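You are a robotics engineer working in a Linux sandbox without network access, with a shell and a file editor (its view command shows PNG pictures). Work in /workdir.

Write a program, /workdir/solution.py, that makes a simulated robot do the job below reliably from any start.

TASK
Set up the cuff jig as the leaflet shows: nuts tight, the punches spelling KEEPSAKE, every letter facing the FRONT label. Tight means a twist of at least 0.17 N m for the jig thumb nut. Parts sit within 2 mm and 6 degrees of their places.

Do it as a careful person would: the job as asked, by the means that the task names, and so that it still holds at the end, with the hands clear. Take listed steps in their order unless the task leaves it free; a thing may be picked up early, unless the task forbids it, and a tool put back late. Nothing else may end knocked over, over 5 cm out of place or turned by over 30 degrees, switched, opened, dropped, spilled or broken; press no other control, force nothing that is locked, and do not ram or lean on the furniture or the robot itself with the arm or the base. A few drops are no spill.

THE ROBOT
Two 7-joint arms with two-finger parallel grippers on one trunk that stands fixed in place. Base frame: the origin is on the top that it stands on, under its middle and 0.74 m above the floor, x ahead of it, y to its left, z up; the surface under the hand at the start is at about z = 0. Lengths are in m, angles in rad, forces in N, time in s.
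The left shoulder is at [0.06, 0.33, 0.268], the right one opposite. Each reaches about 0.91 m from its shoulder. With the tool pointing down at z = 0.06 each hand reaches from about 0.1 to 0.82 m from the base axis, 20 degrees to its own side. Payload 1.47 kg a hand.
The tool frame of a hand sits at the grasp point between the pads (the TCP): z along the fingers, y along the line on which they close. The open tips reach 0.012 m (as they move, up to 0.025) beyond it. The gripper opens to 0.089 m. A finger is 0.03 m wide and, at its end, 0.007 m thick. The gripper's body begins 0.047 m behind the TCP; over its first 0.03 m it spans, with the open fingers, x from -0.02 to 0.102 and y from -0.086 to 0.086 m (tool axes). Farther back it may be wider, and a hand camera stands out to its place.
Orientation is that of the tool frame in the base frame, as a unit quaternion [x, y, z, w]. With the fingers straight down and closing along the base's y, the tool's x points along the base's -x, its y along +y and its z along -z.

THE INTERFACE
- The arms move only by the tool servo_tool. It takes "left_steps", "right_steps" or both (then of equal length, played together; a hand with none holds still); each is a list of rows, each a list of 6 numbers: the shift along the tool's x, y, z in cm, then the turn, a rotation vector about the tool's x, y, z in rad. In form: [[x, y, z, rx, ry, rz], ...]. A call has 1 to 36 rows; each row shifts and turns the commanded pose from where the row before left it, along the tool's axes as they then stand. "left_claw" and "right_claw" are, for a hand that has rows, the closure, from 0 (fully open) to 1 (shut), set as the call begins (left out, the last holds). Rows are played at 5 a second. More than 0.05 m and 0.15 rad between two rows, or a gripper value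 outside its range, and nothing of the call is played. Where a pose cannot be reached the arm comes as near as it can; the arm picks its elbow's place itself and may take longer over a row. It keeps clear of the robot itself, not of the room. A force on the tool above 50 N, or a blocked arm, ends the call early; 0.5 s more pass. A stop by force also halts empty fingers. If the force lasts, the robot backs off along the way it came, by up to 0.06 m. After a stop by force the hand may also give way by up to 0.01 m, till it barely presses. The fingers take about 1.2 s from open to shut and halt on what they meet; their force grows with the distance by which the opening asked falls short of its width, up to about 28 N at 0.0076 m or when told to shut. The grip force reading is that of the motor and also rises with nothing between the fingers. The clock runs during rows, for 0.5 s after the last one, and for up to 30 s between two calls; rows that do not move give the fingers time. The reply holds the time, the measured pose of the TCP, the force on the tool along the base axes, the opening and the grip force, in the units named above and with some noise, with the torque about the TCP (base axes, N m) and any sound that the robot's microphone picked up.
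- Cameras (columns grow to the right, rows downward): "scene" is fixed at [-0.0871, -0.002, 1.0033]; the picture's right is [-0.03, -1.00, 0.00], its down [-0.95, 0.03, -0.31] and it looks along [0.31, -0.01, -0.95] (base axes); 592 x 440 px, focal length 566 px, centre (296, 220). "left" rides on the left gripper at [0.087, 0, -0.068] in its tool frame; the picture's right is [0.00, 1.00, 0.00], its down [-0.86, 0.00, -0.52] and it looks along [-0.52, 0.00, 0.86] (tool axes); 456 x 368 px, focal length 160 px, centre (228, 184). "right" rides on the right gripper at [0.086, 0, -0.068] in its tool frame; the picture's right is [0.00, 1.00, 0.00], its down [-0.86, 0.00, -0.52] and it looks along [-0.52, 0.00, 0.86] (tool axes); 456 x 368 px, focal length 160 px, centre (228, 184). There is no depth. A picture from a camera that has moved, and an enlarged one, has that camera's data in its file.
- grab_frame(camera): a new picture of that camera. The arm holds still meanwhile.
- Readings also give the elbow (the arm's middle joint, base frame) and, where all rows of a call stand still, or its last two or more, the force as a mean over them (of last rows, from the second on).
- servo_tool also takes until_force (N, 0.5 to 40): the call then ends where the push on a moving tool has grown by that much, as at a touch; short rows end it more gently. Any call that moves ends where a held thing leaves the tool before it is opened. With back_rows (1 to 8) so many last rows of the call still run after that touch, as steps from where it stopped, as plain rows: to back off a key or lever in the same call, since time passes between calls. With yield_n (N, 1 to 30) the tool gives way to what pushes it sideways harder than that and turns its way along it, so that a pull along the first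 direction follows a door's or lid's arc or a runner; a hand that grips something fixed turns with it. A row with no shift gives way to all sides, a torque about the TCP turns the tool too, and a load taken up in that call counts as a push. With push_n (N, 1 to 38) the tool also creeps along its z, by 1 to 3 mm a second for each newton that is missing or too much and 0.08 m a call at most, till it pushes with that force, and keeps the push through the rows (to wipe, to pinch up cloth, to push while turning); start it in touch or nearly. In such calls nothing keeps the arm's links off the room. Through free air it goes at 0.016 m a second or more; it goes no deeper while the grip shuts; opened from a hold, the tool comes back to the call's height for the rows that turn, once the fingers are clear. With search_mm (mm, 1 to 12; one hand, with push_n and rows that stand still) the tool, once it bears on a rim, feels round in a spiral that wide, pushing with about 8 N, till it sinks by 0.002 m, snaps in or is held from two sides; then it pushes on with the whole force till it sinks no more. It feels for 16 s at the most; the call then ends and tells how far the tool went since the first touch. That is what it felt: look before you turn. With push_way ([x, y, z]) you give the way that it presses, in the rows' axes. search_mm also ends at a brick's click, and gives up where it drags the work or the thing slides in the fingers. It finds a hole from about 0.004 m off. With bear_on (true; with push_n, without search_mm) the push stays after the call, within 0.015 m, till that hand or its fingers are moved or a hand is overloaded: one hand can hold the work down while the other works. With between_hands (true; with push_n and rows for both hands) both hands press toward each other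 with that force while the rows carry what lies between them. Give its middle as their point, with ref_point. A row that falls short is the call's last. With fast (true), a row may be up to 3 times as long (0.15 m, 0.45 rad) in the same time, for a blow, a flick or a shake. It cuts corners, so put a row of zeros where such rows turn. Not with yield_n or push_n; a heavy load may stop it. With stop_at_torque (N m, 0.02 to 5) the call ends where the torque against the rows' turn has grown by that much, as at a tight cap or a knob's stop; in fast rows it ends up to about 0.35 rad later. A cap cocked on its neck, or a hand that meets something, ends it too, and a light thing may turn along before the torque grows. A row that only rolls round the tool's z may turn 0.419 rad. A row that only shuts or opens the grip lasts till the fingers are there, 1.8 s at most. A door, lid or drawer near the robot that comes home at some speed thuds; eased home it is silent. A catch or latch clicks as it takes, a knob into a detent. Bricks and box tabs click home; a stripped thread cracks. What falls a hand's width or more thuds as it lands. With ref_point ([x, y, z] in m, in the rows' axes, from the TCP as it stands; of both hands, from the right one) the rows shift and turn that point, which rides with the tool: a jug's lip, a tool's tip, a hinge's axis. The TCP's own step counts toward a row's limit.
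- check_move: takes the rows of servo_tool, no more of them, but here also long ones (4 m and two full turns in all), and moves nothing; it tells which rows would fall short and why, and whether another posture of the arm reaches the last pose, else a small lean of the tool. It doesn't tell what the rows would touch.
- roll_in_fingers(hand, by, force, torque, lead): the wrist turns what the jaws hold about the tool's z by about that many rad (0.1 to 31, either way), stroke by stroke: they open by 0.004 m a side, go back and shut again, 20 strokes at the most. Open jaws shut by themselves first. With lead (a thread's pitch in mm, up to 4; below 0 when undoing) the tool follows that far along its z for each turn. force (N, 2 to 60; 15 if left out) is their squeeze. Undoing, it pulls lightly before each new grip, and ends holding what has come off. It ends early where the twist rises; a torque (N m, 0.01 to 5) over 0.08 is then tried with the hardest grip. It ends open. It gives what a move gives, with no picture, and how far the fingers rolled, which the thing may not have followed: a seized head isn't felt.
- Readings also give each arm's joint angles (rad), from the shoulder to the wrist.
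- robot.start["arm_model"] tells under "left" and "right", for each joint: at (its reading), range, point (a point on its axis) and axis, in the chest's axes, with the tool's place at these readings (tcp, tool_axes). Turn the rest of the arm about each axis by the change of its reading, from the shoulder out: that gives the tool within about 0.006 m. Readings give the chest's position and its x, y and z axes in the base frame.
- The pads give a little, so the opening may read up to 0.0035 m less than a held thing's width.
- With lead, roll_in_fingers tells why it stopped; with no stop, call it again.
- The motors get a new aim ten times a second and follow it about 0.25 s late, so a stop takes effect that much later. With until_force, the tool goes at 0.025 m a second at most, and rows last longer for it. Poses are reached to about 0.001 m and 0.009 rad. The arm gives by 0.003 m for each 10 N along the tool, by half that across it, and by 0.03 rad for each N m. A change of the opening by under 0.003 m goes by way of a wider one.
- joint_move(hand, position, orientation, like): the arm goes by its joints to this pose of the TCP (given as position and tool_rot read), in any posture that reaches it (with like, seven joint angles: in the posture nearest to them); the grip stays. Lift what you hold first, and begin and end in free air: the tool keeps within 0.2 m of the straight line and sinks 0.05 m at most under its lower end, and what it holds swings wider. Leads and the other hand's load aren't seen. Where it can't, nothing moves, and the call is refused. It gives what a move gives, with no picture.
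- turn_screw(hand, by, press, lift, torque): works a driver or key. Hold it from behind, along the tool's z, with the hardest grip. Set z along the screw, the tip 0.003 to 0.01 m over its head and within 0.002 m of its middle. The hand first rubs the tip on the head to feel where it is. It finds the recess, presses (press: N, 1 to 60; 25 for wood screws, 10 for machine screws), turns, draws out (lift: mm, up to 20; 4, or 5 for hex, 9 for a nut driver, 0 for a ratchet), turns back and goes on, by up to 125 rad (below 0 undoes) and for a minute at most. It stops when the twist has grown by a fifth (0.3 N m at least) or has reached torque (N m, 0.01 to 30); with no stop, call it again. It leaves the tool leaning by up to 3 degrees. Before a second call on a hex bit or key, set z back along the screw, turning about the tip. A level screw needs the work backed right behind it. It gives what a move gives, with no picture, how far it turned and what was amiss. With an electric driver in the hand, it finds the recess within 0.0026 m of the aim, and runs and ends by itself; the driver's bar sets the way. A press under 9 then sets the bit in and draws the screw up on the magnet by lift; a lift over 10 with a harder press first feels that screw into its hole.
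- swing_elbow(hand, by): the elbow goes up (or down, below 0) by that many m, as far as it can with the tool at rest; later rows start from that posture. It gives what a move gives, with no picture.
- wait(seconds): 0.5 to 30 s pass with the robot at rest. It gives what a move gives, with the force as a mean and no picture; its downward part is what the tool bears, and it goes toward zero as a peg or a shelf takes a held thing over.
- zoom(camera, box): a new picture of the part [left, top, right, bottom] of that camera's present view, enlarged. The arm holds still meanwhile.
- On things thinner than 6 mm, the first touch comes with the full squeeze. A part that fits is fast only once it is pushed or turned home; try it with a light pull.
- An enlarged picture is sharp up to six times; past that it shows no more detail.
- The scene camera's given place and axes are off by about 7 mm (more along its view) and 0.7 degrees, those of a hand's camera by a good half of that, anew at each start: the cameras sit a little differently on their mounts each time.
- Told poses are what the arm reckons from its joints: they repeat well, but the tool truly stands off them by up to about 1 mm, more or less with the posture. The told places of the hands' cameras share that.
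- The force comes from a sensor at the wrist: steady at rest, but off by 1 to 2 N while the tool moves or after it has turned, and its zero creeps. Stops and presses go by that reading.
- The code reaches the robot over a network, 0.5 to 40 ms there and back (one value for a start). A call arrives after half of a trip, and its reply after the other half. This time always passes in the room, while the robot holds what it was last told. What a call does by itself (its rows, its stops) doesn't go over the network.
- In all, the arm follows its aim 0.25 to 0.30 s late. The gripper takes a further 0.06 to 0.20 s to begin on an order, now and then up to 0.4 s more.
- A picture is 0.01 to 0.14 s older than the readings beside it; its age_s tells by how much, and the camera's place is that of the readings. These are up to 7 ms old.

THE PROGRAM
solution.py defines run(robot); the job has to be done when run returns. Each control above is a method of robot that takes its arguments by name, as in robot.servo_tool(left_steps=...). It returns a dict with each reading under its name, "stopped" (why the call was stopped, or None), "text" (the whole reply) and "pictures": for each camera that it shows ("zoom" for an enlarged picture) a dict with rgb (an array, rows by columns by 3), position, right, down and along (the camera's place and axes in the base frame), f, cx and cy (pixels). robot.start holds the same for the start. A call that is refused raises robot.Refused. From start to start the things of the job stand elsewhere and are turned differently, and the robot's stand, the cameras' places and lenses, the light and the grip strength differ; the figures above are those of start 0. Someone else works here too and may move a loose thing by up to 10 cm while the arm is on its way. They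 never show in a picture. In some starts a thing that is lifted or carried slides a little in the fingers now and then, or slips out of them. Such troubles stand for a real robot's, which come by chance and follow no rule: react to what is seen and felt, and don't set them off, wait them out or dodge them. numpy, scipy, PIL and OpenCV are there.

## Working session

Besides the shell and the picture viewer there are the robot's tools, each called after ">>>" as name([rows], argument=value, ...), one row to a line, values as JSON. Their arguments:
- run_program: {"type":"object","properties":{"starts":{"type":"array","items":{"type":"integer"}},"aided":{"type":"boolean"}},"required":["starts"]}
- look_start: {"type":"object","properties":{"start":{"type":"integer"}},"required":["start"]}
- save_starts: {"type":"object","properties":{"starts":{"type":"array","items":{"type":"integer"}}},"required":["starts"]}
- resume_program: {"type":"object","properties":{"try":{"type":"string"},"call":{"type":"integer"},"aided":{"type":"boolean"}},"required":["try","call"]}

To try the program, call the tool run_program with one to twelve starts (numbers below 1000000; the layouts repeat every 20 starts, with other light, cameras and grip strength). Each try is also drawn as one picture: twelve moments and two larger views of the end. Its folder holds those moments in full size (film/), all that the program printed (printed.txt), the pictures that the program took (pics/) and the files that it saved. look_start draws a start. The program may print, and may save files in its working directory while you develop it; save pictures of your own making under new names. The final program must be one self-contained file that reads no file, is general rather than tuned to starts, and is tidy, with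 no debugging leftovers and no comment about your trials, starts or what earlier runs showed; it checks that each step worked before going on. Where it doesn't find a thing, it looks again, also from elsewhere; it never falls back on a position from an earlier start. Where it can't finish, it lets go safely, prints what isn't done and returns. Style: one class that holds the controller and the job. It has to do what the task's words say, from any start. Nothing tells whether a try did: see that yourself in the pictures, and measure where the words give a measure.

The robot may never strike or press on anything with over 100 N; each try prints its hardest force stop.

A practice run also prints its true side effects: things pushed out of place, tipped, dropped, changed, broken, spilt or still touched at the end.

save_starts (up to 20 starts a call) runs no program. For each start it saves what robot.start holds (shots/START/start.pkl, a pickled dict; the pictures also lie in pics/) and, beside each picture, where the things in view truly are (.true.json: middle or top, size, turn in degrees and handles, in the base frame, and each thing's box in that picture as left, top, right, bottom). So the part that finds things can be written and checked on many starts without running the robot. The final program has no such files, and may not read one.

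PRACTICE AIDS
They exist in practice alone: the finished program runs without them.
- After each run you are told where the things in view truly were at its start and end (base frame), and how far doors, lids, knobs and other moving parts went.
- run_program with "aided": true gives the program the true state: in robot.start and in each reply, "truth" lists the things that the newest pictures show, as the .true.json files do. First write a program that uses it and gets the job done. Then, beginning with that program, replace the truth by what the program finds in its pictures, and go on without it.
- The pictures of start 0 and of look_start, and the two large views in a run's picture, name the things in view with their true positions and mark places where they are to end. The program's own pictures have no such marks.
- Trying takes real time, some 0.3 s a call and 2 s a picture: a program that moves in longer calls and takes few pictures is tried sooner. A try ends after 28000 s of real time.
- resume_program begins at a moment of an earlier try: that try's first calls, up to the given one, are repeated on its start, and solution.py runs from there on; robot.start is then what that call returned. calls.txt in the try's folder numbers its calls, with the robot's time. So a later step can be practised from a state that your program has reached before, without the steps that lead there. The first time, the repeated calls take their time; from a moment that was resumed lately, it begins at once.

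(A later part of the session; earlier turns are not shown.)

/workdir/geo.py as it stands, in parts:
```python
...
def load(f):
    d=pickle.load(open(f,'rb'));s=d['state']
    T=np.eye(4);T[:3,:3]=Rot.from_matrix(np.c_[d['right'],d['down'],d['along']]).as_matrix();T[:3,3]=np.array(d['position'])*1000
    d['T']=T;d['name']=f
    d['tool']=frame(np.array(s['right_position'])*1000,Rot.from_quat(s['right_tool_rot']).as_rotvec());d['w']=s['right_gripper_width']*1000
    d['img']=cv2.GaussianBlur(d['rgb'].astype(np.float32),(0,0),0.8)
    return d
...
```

```bash
cd /workdir; cat runs/006_start10/solution.py; cat solution.py; cat mont.py; cat m2.py m3.py
```

```text
import numpy as np, pickle, time
from scipy.spatial.transform import Rotation as Rot
from PIL import Image
DOWN=Rot.from_quat([0,1,0,0])
def down(yaw=0,pitch=0):
    return Rot.from_euler('z',yaw,degrees=True)*DOWN*Rot.from_euler('y',pitch,degrees=True)
class B:
    def __init__(s,robot):
        s.r=robot; s.last=robot.start; s.n=0
        s.cmd={h:(np.array(s.last[h+'_position']),Rot.from_quat(s.last[h+'_tool_rot'])) for h in('left','right')}
    def pose(s,h): return np.array(s.last[h+'_position']),Rot.from_quat(s.last[h+'_tool_rot'])
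    def rows(s,h,p,R,step=0.04,astep=0.12):
        p0,R0=s.cmd[h]; p=np.array(p,float)
        rv=(R0.inv()*R).as_rotvec()
        n=max(1,int(np.ceil(max(np.linalg.norm(p-p0)/step,np.linalg.norm(rv)/astep))))
        out=[];Rc=R0
        for i in range(n):
            out.append([float(v) for v in list(Rc.inv().apply((p-p0)/n)*100)+list(rv/n)]);Rc=Rc*Rot.from_rotvec(rv/n)
        return out
    def move(s,h,p,R=None,claw=None,step=0.04,astep=0.12,pad=0,**kw):
        if R is None:R=s.cmd[h][1]
        rows=s.rows(h,p,R,step,astep)+[[0]*6]*pad
        for i in range(0,len(rows),36):
            a={h+'_steps':rows[i:i+36]}
            if claw is not None:a[h+'_claw']=claw
            s.last=s.r.servo_tool(**a,**kw)
            if s.last['stopped']:break
        s.cmd[h]=(np.array(p,float),R)
        if s.last['stopped']: s.cmd[h]=s.pose(h)
        s.log(h,'move')
        return s.last
    def log(s,h,tag):
        L=s.last;p,R=s.pose(h)
        print(tag,h,'t',L['t'],'p',p,'err',np.round((p-s.cmd[h][0])*1000,1),np.round((R*s.cmd[h][1].inv()).as_rotvec(),3),'F',L[h+'_force'],'T',L[h+'_torque'],'w',L[h+'_gripper_width'],L[h+'_gripper_force'],'stop',L['stopped'],'pics',list(L.get('pictures',{})))
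    def save(s,name,pic):
        pickle.dump(dict(pic,state={k:v for k,v in s.last.items() if k!='pictures'}),open(name+'.pkl','wb')); Image.fromarray(pic['rgb']).save(name+'.png')
    def grab(s,c,name):
        o=s.r.grab_frame(camera=c); s.save(name,o['pictures'][c]); return o['pictures'][c]
    def zoom(s,c,box,name):
        o=s.r.zoom(camera=c,box=[int(b) for b in box]); p=o['pictures']['zoom']; s.save(name,p)

        return p
def proj(pic,P):
    d=np.array(P,float)-pic['position']; z=d@pic['along']
    return np.stack([pic['cx']+pic['f']*(d@pic['right'])/z,pic['cy']+pic['f']*(d@pic['down'])/z],-1)
CAM=np.array([0.0865,0,-0.0675]); AL=np.array([-0.517,0,0.856]);H='right'
def zm(b,name,c,z):
    w=228/z;h=184/z;c=np.clip(c,[w,h],[456-w,368-h])
    o=b.r.zoom(camera=H,box=[int(round(v)) for v in(c[0]-w,c[1]-h,c[0]+w,c[1]+h)]);p=o['pictures']['zoom']
    pickle.dump(dict(p,truth=o.get('truth'),state={k:v for k,v in b.last.items() if k!='pictures'}),open(name+'.pkl','wb'));return o.get('truth')
def pix(b,P):
    p,R=b.pose(H);q=R.inv().apply(np.array(P)-p)-CAM;z=q@AL
    return np.array([228+159.6*q[1]/z,184+159.6*(q@[-.856,0,-.517])/z])
def view(b,T,dist,yaw,pitch):
    R=down(yaw,pitch);b.move(H,np.array(T)-R.apply(AL)*dist-R.apply(CAM),R,pad=1,astep=.145,step=.048)
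def inspect(b,name,P,size):
    R=down(-90,15);P=np.array([P[0],P[1],.025])
    for k,(dx,dy) in enumerate([(0,.115),(.11,-.06),(-.11,-.06)]):
        p=P+[dx,dy,.25]-R.apply(CAM);p[0]=np.clip(p[0],.16,b.J[0]+.22)
        v=p[:2]-[.06,-.33];p[:2]=[.06,-.33]+v*max(1,.21/np.linalg.norm(v))
        b.move(H,p,R,pad=1,claw=0,astep=.145,step=.048);zm(b,f'{name}_{k}',pix(b,P),min(6,368/159.6*.28/size))
def pick(b,P,yaw,w,to,pitch=0):
    R=down(yaw);P=np.array(P)
    b.move(H,[P[0],P[1],.17],R,claw=1-w/.089);b.move(H,P+[0,0,.03],pad=1);b.move(H,P,step=.008);b.move(H,P,claw=1)
    b.move(H,[P[0],P[1],max(to[2],.12 if P[2]<.06 else .17)],step=.025);b.move(H,[to[0],to[1],b.cmd[H][0][2]],down(yaw,pitch));b.move(H,to,pad=1)
    print('CARRIED',P,b.last['right_gripper_width'],b.last['stopped'])
    b.move(H,to,claw=.5,pad=2);print([l for l in b.last['text'].split('\n') if 'sound' in l or 'heard' in l]);b.move(H,[to[0],to[1],.17])
def run(robot):
    b=B(robot);T=robot.start['truth'];g=lambda n:[t for t in T if t['name']==n]
    b.J=J=np.array(g('cuff jig')[0]['centre']);rs=np.random.RandomState(int(robot.start['left_position'][0]*1e4))
    p=b.pose('left')[0]
    b.move('left',[p[0],p[1],.42]);print(b.last['left_elbow'],robot.start['left_elbow'])
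    b.move('left',[0.46,0.25,0.70],down(0,-70));print(b.last['left_elbow'],b.last['left_joint angles'])
    b.move(H,[.33,-.12,.36],down(0,20),pad=1);zm(b,'over',[228,130],1.4);zm(b,'overfull',[228,184],1)
    for yaw in(0,-90,-180,-270):
        view(b,J,.2,yaw,0);zm(b,f'cal{-yaw}',[228,180],2.2)
    view(b,J,.25,-180,0)
    view(b,J+[.03,.216,.03],.22,-180,20);zm(b,'rack',pix(b,J+[.03,.216,.03]),3.2)
    bar=g('blue guide bar')[0];nuts=g('jig thumb nut');bl=g('copper cuff blank')[0]
    inspect(b,'a_blank',bl['centre'],.2);inspect(b,'a_bar',bar['centre'],.27);inspect(b,'a_nut',nuts[1]['centre'],.12)
    for yaw,pitch in((-90,0),(-180,0),(-120,20),(30,0)):
        t=time.time();o=robot.check_move(right_steps=b.rows(H,np.array(nuts[1]['centre'])+[0,0,.02],down(yaw,pitch),1,1));print('CHECK',yaw,time.time()-t,{k:v for k,v in o.items() if k!='truth'})
    pick(b,np.array(bl['centre'])+[0,0,.019],-90,.032,J+[rs.uniform(0,.13),rs.uniform(-.02,.02),.07],rs.uniform(-10,10))
    pick(b,np.array(nuts[0]['centre'])+[0,0,.022],-90,.04,J+[rs.uniform(.02,.08),rs.uniform(-.17,-.1),.06],rs.uniform(20,45))
    for t,to in zip(g('cuff punch'),([.06,.23],[.03,.2],[.02,.13],[0.01,.04])):
        pick(b,np.array(t['centre'])+[0,0,.036],-90,.025,J+[to[0],to[1],.125],rs.uniform(-4,4))
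    b.move(H,[J[0]+.1,J[1],.30],down(-90,20),pad=1,claw=0);T=zm(b,'over2',[228,130],1.2)
    inspect(b,'b_rack',J+[.03,.21,0],.22);inspect(b,'b_mid',J+[.02,.08,0],.22)
    if g('copper cuff blank'):inspect(b,'b_blank',g('copper cuff blank')[0]['centre'],.2)
    if g('jig thumb nut'):inspect(b,'b_nut',g('jig thumb nut')[0]['centre'],.12)
    print(' '*3000)
import numpy as np, pickle, time
from scipy.spatial.transform import Rotation as Rot
from PIL import Image
DOWN=Rot.from_quat([0,1,0,0])
def down(yaw=0,pitch=0):
    return Rot.from_euler('z',yaw,degrees=True)*DOWN*Rot.from_euler('y',pitch,degrees=True)
class B:
    def __init__(s,robot):
        s.r=robot; s.last=robot.start; s.n=0
        s.cmd={h:(np.array(s.last[h+'_position']),Rot.from_quat(s.last[h+'_tool_rot'])) for h in('left','right')}
    def pose(s,h): return np.array(s.last[h+'_position']),Rot.from_quat(s.last[h+'_tool_rot'])
    def rows(s,h,p,R,step=0.04,astep=0.12):
        p0,R0=s.cmd[h]; p=np.array(p,float)
        rv=(R0.inv()*R).as_rotvec()
        n=max(1,int(np.ceil(max(np.linalg.norm(p-p0)/step,np.linalg.norm(rv)/astep))))
        out=[];Rc=R0
        for i in range(n):
            out.append([float(v) for v in list(Rc.inv().apply((p-p0)/n)*100)+list(rv/n)]);Rc=Rc*Rot.from_rotvec(rv/n)
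        return out
    def move(s,h,p,R=None,claw=None,step=0.04,astep=0.12,pad=0,**kw):
        if R is None:R=s.cmd[h][1]
        rows=s.rows(h,p,R,step,astep)+[[0]*6]*pad
        for i in range(0,len(rows),36):
            a={h+'_steps':rows[i:i+36]}
            if claw is not None:a[h+'_claw']=claw
            s.last=s.r.servo_tool(**a,**kw)
            if s.last['stopped']:break
        s.cmd[h]=(np.array(p,float),R)
        if s.last['stopped']: s.cmd[h]=s.pose(h)
        s.log(h,'move')
        return s.last
    def log(s,h,tag):
        L=s.last;p,R=s.pose(h)
        print(tag,h,'t',L['t'],'p',p,'err',np.round((p-s.cmd[h][0])*1000,1),np.round((R*s.cmd[h][1].inv()).as_rotvec(),3),'F',L[h+'_force'],'T',L[h+'_torque'],'w',L[h+'_gripper_width'],L[h+'_gripper_force'],'stop',L['stopped'],'pics',list(L.get('pictures',{})))
    def save(s,name,pic):
        pickle.dump(dict(pic,state={k:v for k,v in s.last.items() if k!='pictures'}),open(name+'.pkl','wb')); Image.fromarray(pic['rgb']).save(name+'.png')
    def grab(s,c,name):
        o=s.r.grab_frame(camera=c); s.save(name,o['pictures'][c]); return o['pictures'][c]
    def zoom(s,c,box,name):
        o=s.r.zoom(camera=c,box=[int(b) for b in box]); p=o['pictures']['zoom']; s.save(name,p)

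        return p
def proj(pic,P):
    d=np.array(P,float)-pic['position']; z=d@pic['along']
    return np.stack([pic['cx']+pic['f']*(d@pic['right'])/z,pic['cy']+pic['f']*(d@pic['down'])/z],-1)
import numpy as np,pickle
from scipy.spatial.transform import Rotation as Rot
from scipy.optimize import least_squares
import cv2
def fk(m,q,all=False):
    T=np.eye(4);T[2,3]=.268;pts=[];ax=[]
    for a,p,d in zip(m['axis'],m['point'],np.array(q)-m['at']):
        pts.append(T[:3,:3]@p+T[:3,3]);ax.append(T[:3,:3]@a)
        S=np.eye(4);S[:3,:3]=cv2.Rodrigues(np.array(a)*d)[0];S[:3,3]=p-S[:3,:3]@p;T=T@S
    E=np.eye(4);E[:3,:3]=np.array(m['tool_axes']).T;E[:3,3]=m['tcp']
    return T@E,np.array(pts),np.array(ax)
def ik(m,p,R,lean,q0):
    def res(q):
        T,P,A=fk(m,q)
        return np.r_[(T[:3,3]-p)*10,cv2.Rodrigues(T[:3,:3]@R.as_matrix().T)[0].ravel()*2,(A[3,2]-np.sin(lean))*.3]
    r=np.array(m['range']);o=least_squares(res,np.clip(q0,r[:,0]+.01,r[:,1]-.01),bounds=r.T)
    return o.x,np.abs(o.fun[:6]).max()
H='right'
def jm(b,h,q):
    T=fk(b.r.start['arm_model'][h],q)[0];R=Rot.from_matrix(T[:3,:3])
    try: b.last=b.r.joint_move(hand=h,position=T[:3,3].tolist(),orientation=R.as_quat().tolist(),like=[float(v) for v in q]);b.cmd[h]=(T[:3,3],R)
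    except b.r.Refused as e: print('REFUSED',e);return False
    b.log(h,'JM');print('  q',np.round(q,2),b.last[h+'_joint angles']);return True
def go(b,p,yaw,pitch,lean):
    az=np.arctan2(p[1]+.33,p[0]-.06)
    q,e=ik(b.r.start['arm_model'][H],p,down(yaw,pitch),lean,[az+lean*.7,-.7,-lean,2.8,-lean,.9,az-np.pi-np.radians(yaw)]);return jm(b,H,q)
def run(robot):
    b=B(robot);T=robot.start['truth'];g=lambda n:[t for t in T if t['name']==n]
    J=np.array(g('cuff jig')[0]['centre']);N=np.array(g('jig thumb nut')[1]['centre'])
    q=robot.start['left_joint angles']
    jm(b,'left',[.45-q[2],0,q[2],.35,0,1.9,q[6]]);b.grab('left','left')
    az=np.degrees(np.arctan2(N[1]+.33,N[0]-.06));R=down(az-180,-20)
    P=np.array([N[0],N[1],.0175])-R.apply([.006,0,.0245-.0045])
    go(b,P+[0,0,.2],az-180,-20,-.2)
    b.move(H,P+[0,0,.04],claw=.55,pad=1);b.move(H,P,step=.005,until_force=6);print(b.last['right_joint angles'])
    b.move(H,P,claw=1,pad=1);b.move(H,P+[0,0,.09],step=.02)
    S=np.array([J[0],J[1]-.092,.068+.0095]);az=np.degrees(np.arctan2(S[1]+.33,S[0]-.06));R=down(az-180,-20);P=S-R.apply([.006,0,.0245-.0045])
    b.move(H,P+[0,0,.03],R,step=.025);b.move(H,P+[0,0,.012],pad=1);b.grab(H,'n');b.cmd[H]=b.pose(H)
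    b.move(H,P-[0,0,.003],step=.002,until_force=4);b.move(H,b.pose(H)[0],claw=.55,pad=1);b.move(H,P+[0,0,.06])
    P=np.array([S[0],S[1],.0955])
    for lean in(1.0,-1.0) if J[1]+N[0]>.105 else (-1.0,1.0):
        go(b,P+[0,0,.09],az-180,0,lean)
        b.move(H,P+[0,0,.025],step=.02);b.move(H,P,step=.005,until_force=6);print(b.last['right_joint angles'],b.last.get("right joints allow a turn about the tool's z of"))
        b.last=robot.roll_in_fingers(hand=H,by=12,lead=1.0,torque=0.25);b.log(H,'roll');print({k:v for k,v in b.last.items() if k[:4] not in('left','ches','text','trut','righ')},b.last['right_joint angles'])
        print([t for t in robot.grab_frame(camera=H)['truth'] if 'nut' in t['name']][-1:])
        b.cmd[H]=b.pose(H);b.move(H,P+[0,0,.09],claw=.55,step=.02)
    go(b,J+[0,.258,.15],-270,0,-.25)
    b.move(H,J+[0,.258,.08]);b.move(H,J+[0,.258,.13]);b.move(H,J+[0,-.058,.13]);b.move(H,J+[0,-.058,.07],step=.02);print(b.last['right_joint angles'])
    print(' '*3000)
import sys,numpy as np
from PIL import Image, ImageDraw
def mont(out,files,cols=3,rot=0,scale=1):
    ims=[Image.open(f).convert('RGB').rotate(rot) for f in files]
    w=max(i.width for i in ims);h=max(i.height for i in ims)
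    M=Image.new('RGB',(w*cols,h*((len(ims)+cols-1)//cols)))
    for k,(i,f) in enumerate(zip(ims,files)):
        ImageDraw.Draw(i).text((2,2),f.split('/')[-1][:-4],fill=(255,0,255))
        M.paste(i,(w*(k%cols),h*(k//cols)))
    if scale!=1:M=M.resize((int(M.width*scale),int(M.height*scale)),Image.LANCZOS)
    M.save(out)
if __name__=='__main__':
    mont(sys.argv[1],sys.argv[5:],int(sys.argv[2]),int(sys.argv[3]),float(sys.argv[4]))
from geo import *
X=[]
for i in range(20):
    s=pickle.load(open(f'shots/{i}/start.pkl','rb'))
    for h in('left','right'):
        d=s['pictures'][h];T=np.eye(4);T[:3,:3]=np.c_[d['right'],d['down'],d['along']];T[:3,3]=d['position']*1000
        t=frame(np.array(s[h+'_position'])*1000,Rot.from_quat(s[h+'_tool_rot']).as_rotvec());x=inv(t)@T
        X.append(np.r_[x[:3,3],x[:3,2],x[:3,0]])
X=np.array(X);np.set_printoptions(suppress=True,precision=4,linewidth=150)
print(X[0::2].mean(0),X[1::2].mean(0),X.std(0),sep='\n')
exec(open('m_jig.py').read().split('par=dict')[0].replace('print(X','(X'))
par=dict(aox=200,aoy=-120,box=200,boy=-70,W=29.6,H=16,bi=76,bo=81,be=64,wi=8.7,wo=12.6,bh=30,aw=6.6,ah=25.5,S=92,sh=32,sr=10,tr=2,r=3)
cal=[r+k for r in'ab' for k in('tx','ty','tz','rx','ry','rz','oa','oz')]
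free=cal+list(par)+['L'];free.remove('S');par.update(L=107.6,th=67)
par=solve(sh,jig,par,free,sigs=(5,3,2,1.5,1,1,.6,.4,.4),prior={'aoz':30,'boz':30,'aoa':30,'boa':30})
pickle.dump(par,open('par.pkl','wb'))
from geo import *
par0=pickle.load(open('par.pkl','rb'));cal={k:v for k,v in par0.items() if k[1:] in('tx','ty','tz','rx','ry','rz')}
def L(g,r):
    o=[load(f) for f in sorted(glob.glob(g))]
    for d in o:d['run']=r
    return o
def pose(p): return frame([p['ox'],p['oy'],p['oz']],[0,0,-np.pi/2+p.get('orz',0)/100])@frame(rv=[p.get('orx',0)/100,p.get('ory',0)/100,0])
def bar(p,eye,d):
    E=rect(-106,106,-p['W'],p['W'],0,40,10)+[circ(s*p['S'],0,0,p['r']) for s in(-1,1)]
    for i in range(8):
        x=(i-3.5)*p['pitch'];E+=rect(x-p['hx'],x+p['hx'],-p['hy'],p['hy'],0,4,4)
    return pose(p),np.vstack(E),[],[]
f=['ox','oy','oz','orz','W','S','r','pitch','hx','hy']
solve(L('runs/003_start3/bar_a_z*.pkl','a'),bar,dict(cal,ox=438,oy=-333,oz=20,orz=1.7,W=13,S=92,r=3.7,pitch=14,hx=5.5,hy=5.5),f,sigs=(2,1,1,1,.6,.4,.4))
solve(L('runs/004_start1/bar_a_z*.pkl','b'),bar,dict(cal,ox=390,oy=-250,oz=36,W=13,S=92,r=3.7,pitch=14,hx=6.8,hy=6.8),f,sigs=(2,1,1,1,.6,.4,.4))
def nut(p,eye,d):
    T=pose(p);e=tf(inv(T),eye)
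    return T,np.vstack([circ(0,0,0,p['R'],40),circ(0,0,0,p['r']),circ(0,0,-p['h'],p['R'],40)]+sil(0,0,p['R'],-p['h'],0,e)),[],[(0,0,p['R'],-p['h'],0)]
solve(L('runs/003_start3/nut_a_z*.pkl','a')+L('runs/003_start3/jig_[abc]_z1.pkl','a'),nut,dict(cal,ox=232,oy=-266,oz=22,R=12,r=3,h=10),['ox','oy','oz','R','r','h'],sigs=(2,1,1,1,.6,.4,.4),draw='v/n.png')
def rack(p,eye,d):
    E=rect(-p['L'],p['L'],-p['W'],p['W'],p['H'],20,20);bx=[]
    for i in range(4):
        for j in(-30,30):
            x=(i-1.5)*34;h=p['h'];E+=rect(x-h,x+h,j-h,j+h,p['top'],4,4);bx+=[(x-h,x+h,j-h,j+h,0,p['top'])]
    return pose(p),np.vstack(E),bx,[]
solve(L('runs/003_start3/rack_*_z0.pkl','a'),rack,dict(cal,ox=230,oy=96,oz=0,L=75,W=47,H=30,h=5,top=82),['ox','oy','L','W','H','h','top'],sigs=(3,3,3,2,1,1,1,.6,.4,.4))
def fing(p,eye,d):
    w=d['w'];t=tipz(w)+p['dz'];E=[];bx=[]
    for s in(-1,1):
        a,b,c,e=s*(w/2+p['y0']),s*(w/2+p['y1']),s*(w/2+p['y2']),s*(w/2+p['y3'])
        E+=[line([p['x1'],b,t],[p['x1'],c,t],6,.2),line([p['x1'],c,t],[p['x1'],c,t-16],8),line([p['x2'],c,t-p['z2']],[p['x2'],e,t-p['z2']],6,.3),line([p['x2'],e,t-p['z2']],[p['x2'],e,t-p['z2']-20],8)]
        if w>20:E+=[line([p['x0'],a,t-p['z0']],[-p['x0'],a,t-p['z0']],8,.2),line([-p['x0'],a,t-p['z0']],[-p['x0'],a,t-30],8,.2)]
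    return d['tool'],np.vstack(E),[],[]
sh=L('runs/004_start1/p[01]_z*.pkl','b')+L('runs/004_start1/jig_[bd]_z*.pkl','b')+L('runs/004_start1/b*_a_z0.pkl','b')+L('runs/003_start3/fing[01z].pkl','a')
p=dict(dz=0,y0=0,y1=1.5,y2=7,y3=15,x1=15,x0=14,x2=8,z2=15,z0=1)
solve(sh,fing,dict(cal,**p),[k for k in p if k not in('x2','x1')],sigs=(3,3,3,2,2,1,1,.6,.4,.4),draw='v/a.png',hand=False)
```

```bash
cd /workdir; cat > pk.py <<'E'
import sys,pickle,numpy as np,cv2
out=sys.argv[1];cols=int(sys.argv[2]);ims=[]
for f in sys.argv[3:]:
    d=pickle.load(open(f,'rb'));im=d['rgb'].copy();cv2.putText(im,f[-26:-4],(4,14),0,.45,(255,255,0),1);ims.append(im)
while len(ims)%cols:ims.append(ims[0]*0)
cv2.imwrite(out,np.vstack([np.hstack(ims[i:i+cols]) for i in range(0,len(ims),cols)])[...,::-1])
E
R=runs/006_start10; python3 pk.py v/a.png 4 $R/over.pkl $R/overfull.pkl $R/cal0.pkl $R/cal90.pkl $R/cal180.pkl $R/cal270.pkl $R/rack.pkl $R/a_blank_0.pkl $R/a_bar_0.pkl $R/a_bar_1.pkl $R/a_nut_0.pkl $R/a_nut_1.pkl
```

```text
(no output)
```

View /workdir/v/a.png

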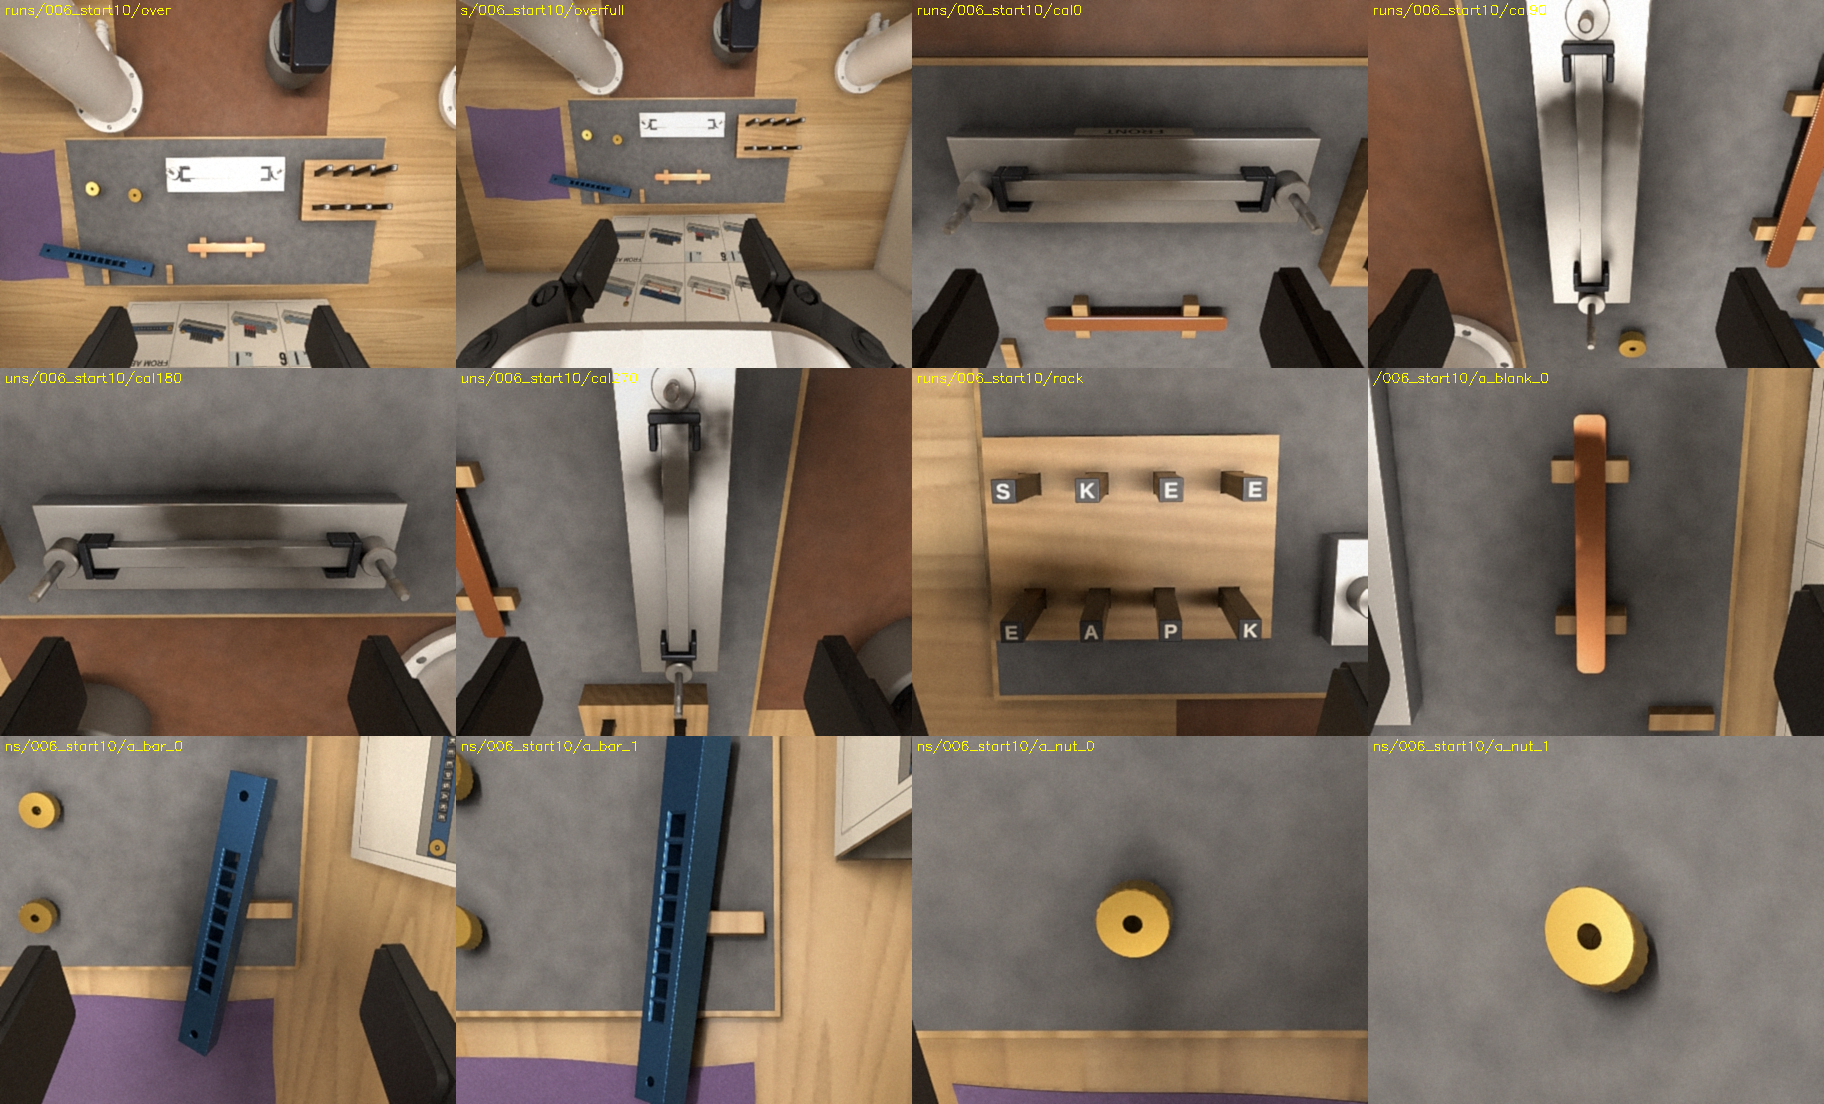

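```bash
cd /workdir; python3 pk.py v/a.png 4 runs/006_start{10,12,28}/{over2,b_rack_0,b_mid_1,b_nut_0}.pkl
```

```text
(no output)
```

View /workdir/v/a.png

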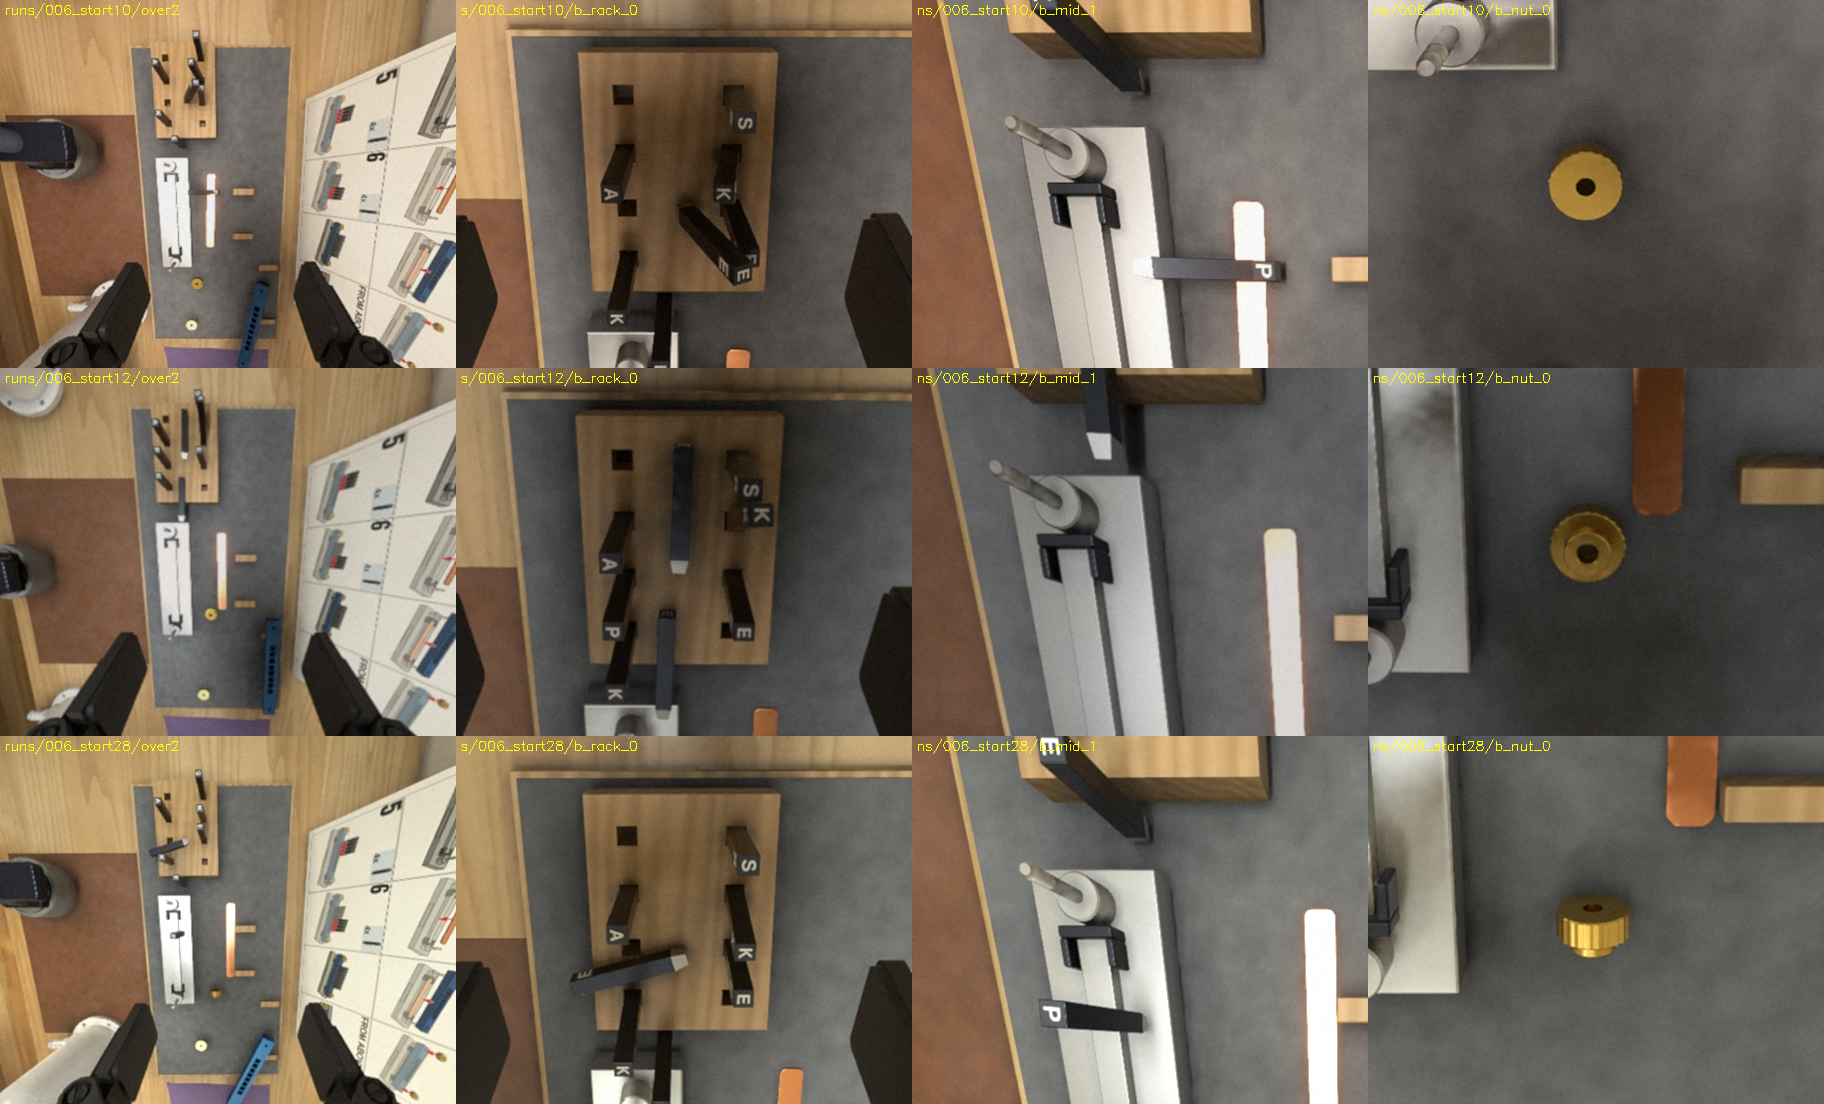

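```bash
cd /workdir; python3 - <<'E'
import pickle,json,glob,numpy as np
s=pickle.load(open('shots/0/start.pkl','rb'))
print([k for k in s])
for h in('left','right'):
    m=s['arm_model'][h];print(h,{k:np.round(v,3).tolist() for k,v in m.items()})
p=s['pictures']['right'];print({k:v for k,v in p.items() if k!='rgb'})
d=pickle.load(open('runs/006_start10/b_mid_1.pkl','rb'))
for t in d['truth'][:40]:
    if 'punch' not in t['name'] or t['centre'][2]<.04:print(t)
import cv2;print(cv2.createLineSegmentDetector())
E
python3 pk.py v/a.png 3 runs/006_start{3,5,10,12,17,28}/overfull.pkl
```

```text
['stopped', 'text', 't', 'left_position', 'left_tool_rot', 'left_force', 'left_torque', 'left_gripper_width', 'left_gripper_force', 'left_joint angles', 'left_elbow', 'right_position', 'right_tool_rot', 'right_force', 'right_torque', 'right_gripper_width', 'right_gripper_force', 'right_joint angles', 'right_elbow', 'chest position', 'chest axes', 'pictures', 'arm_model']Traceback (most recent call last):
  File "<stdin>", line 5, in <module>
    return _wrapfunc(a, 'round', decimals=decimals, out=out)
    return _wrapit(obj, method, *args, **kwds)
    result = getattr(arr, method)(*args, **kwds)
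numpy._core._exceptions._UFuncOutputCastingError: Cannot cast ufunc 'multiply' output from dtype('float64') to dtype('bool') with casting rule 'same_kind'
```

View /workdir/v/a.png

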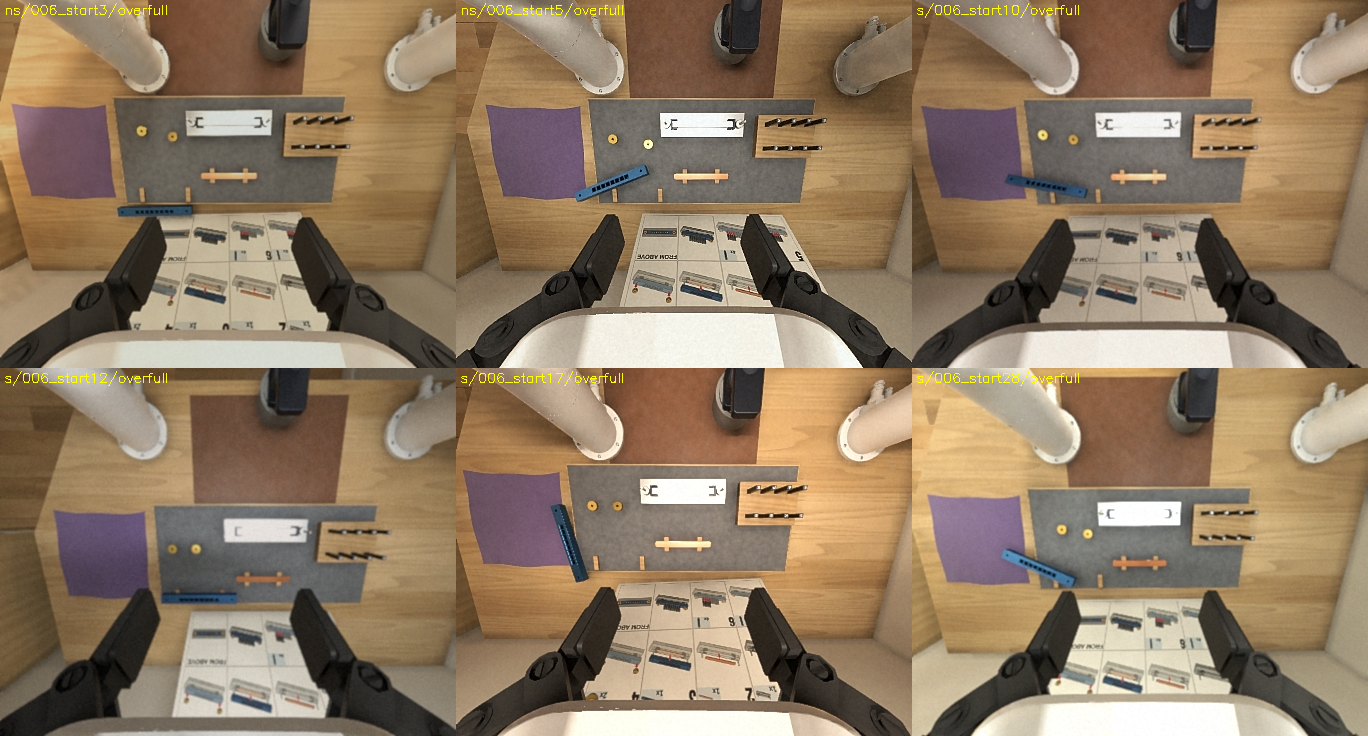

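```bash
cd /workdir; python3 - <<'E'
import pickle,json,glob,numpy as np
s=pickle.load(open('shots/0/start.pkl','rb'))
for h in('left','right'):
    m=s['arm_model'][h];print(h,m)
p=s['pictures']['right'];print({k:v for k,v in p.items() if k!='rgb'})
d=pickle.load(open('runs/006_start10/b_mid_1.pkl','rb'))
for t in d['truth'][:40]:
    if 'punch' not in t['name'] or t['centre'][2]<.04:print(t)
import cv2;print(cv2.createLineSegmentDetector())
print([ (np.round(pickle.load(open(f'shots/{i}/start.pkl','rb'))['chest position'],4).tolist()) for i in range(0,20,3)])
E
```

```text
left {'at': [0.41766, -0.42603, -0.10786, 2.15758, -0.04625, 1.40831, -2.81487], 'range': [[-3.05433, 3.05433], [-2.02458, 2.05949], [-3.05433, 3.05433], [-0.05236, 3.15905], [-3.05433, 3.05433], [-1.65806, 3.10669], [-3.05433, 3.05433]], 'point': [[0.06, 0.33, 0.0], [0.06, 0.33, 0.0], [-0.0507, 0.3791, 0.2669], [-0.0049, 0.365, 0.2884], [0.3282, 0.2558, 0.3093], [0.3282, 0.2558, 0.3093], [0.4001, 0.2315, 0.2123]], 'axis': [[0.0, 0.0, -1.0], [0.4057, 0.914, 0.0], [0.3777, -0.1676, -0.9106], [0.3138, 0.9485, -0.0445], [-0.9345, 0.3168, 0.1621], [0.3212, 0.947, 0.0011], [-0.0001, -0.0011, 1.0]], 'slides': [False, False, False, False, False, False, False], 'tcp': [0.4002, 0.2316, 0.0625], 'tool_axes': [[-1.0, 0.0002, -0.0001], [0.0002, 1.0, 0.0011], [0.0001, 0.0011, -1.0]]}
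right {'at': [0.81123, -0.24836, -0.13718, 1.95494, -0.03386, 1.43292, -2.45865], 'range': [[-3.05433, 3.05433], [-2.02458, 2.05949], [-3.05433, 3.05433], [-0.05236, 3.15905], [-3.05433, 3.05433], [-1.65806, 3.10669], [-3.05433, 3.05433]], 'point': [[0.06, -0.33, 0.0], [0.06, -0.33, 0.0], [0.0104, -0.3822, 0.284], [0.0503, -0.3506, 0.2968], [0.3234, -0.1319, 0.3265], [0.3234, -0.1319, 0.3265], [0.3824, -0.0839, 0.2295]], 'axis': [[0.0, 0.0, 1.0], [-0.7252, 0.6886, 0.0], [-0.1693, -0.1783, 0.9693], [-0.627, 0.7783, 0.0336], [0.7684, 0.625, -0.1374], [-0.631, 0.7758, 0.0002], [-0.0001, 0.0001, -1.0]], 'slides': [False, False, False, False, False, False, False], 'tcp': [0.3823, -0.0839, 0.0797], 'tool_axes': [[-1.0, 0.0002, 0.0001], [0.0002, 1.0, 0.0001], [-0.0001, 0.0001, -1.0]]}
{'position': array([ 0.2955, -0.0839,  0.4148]), 'right': array([ 6.e-04,  1.e+00, -3.e-04]), 'down': array([ 8.559e-01, -4.000e-04,  5.172e-01]), 'along': array([ 5.172e-01, -5.000e-04, -8.559e-01]), 'f': 159.6, 'cx': 228.0, 'cy': 184.0, 'age_s': 0.106}
{'name': 'copper cuff blank', 'centre': [0.269, -0.116, 0.009], 'size': [0.15, 0.016, 0.002], 'yaw': -92.0, 'tilt': 0, 'foot_top_z': [0.008, 0.01]}
{'name': 'blue guide bar', 'centre': [0.359, -0.37, 0.023], 'size': [0.212, 0.026, 0.02], 'yaw': 79.0, 'tilt': 28, 'foot_top_z': [0.008, 0.038]}
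{'name': 'cuff punch', 'centre': [0.254, -0.075, 0.024], 'size': [0.01, 0.01, 0.07], 'yaw': -90.0, 'tilt': 108, 'foot_top_z': [0.008, 0.039]}
{'name': 'jig thumb nut', 'centre': [0.238, -0.268, 0.015], 'size': [0.024, 0.023, 0.014], 'yaw': -114.0, 'tilt': 0, 'foot_top_z': [0.008, 0.022]}
{'name': 'jig thumb nut', 'centre': [0.223, -0.368, 0.015], 'size': [0.024, 0.023, 0.014], 'yaw': -51.0, 'tilt': 0, 'foot_top_z': [0.008, 0.022]}
{'name': 'grey work board', 'centre': [0.275, -0.12, 0.015], 'size': [0.6, 0.29, 0.03], 'yaw': -90.0, 'tilt': 0, 'foot_top_z': [0.0, 0.03]}
{'name': 'cuff jig', 'centre': [0.2, -0.12, 0.042], 'size': [0.216, 0.06, 0.067], 'yaw': -90.0, 'tilt': 0, 'foot_top_z': [0.008, 0.075]}
{'name': 'cuff jig leaflet', 'centre': [0.548, -0.116, 0.133], 'size': [0.42, 0.193, 0.265], 'yaw': -90.0, 'tilt': 0, 'foot_top_z': [0.0, 0.265]}
< cv2.LineSegmentDetector 0x7fcf27f22150>
[[0.0001, 0.0, 0.2681], [-0.0001, 0.0, 0.2681], [-0.0001, 0.0001, 0.2681], [0.0, 0.0001, 0.2681], [-0.0001, 0.0, 0.2682], [-0.0002, -0.0, 0.268], [-0.0002, 0.0001, 0.2679]]
```

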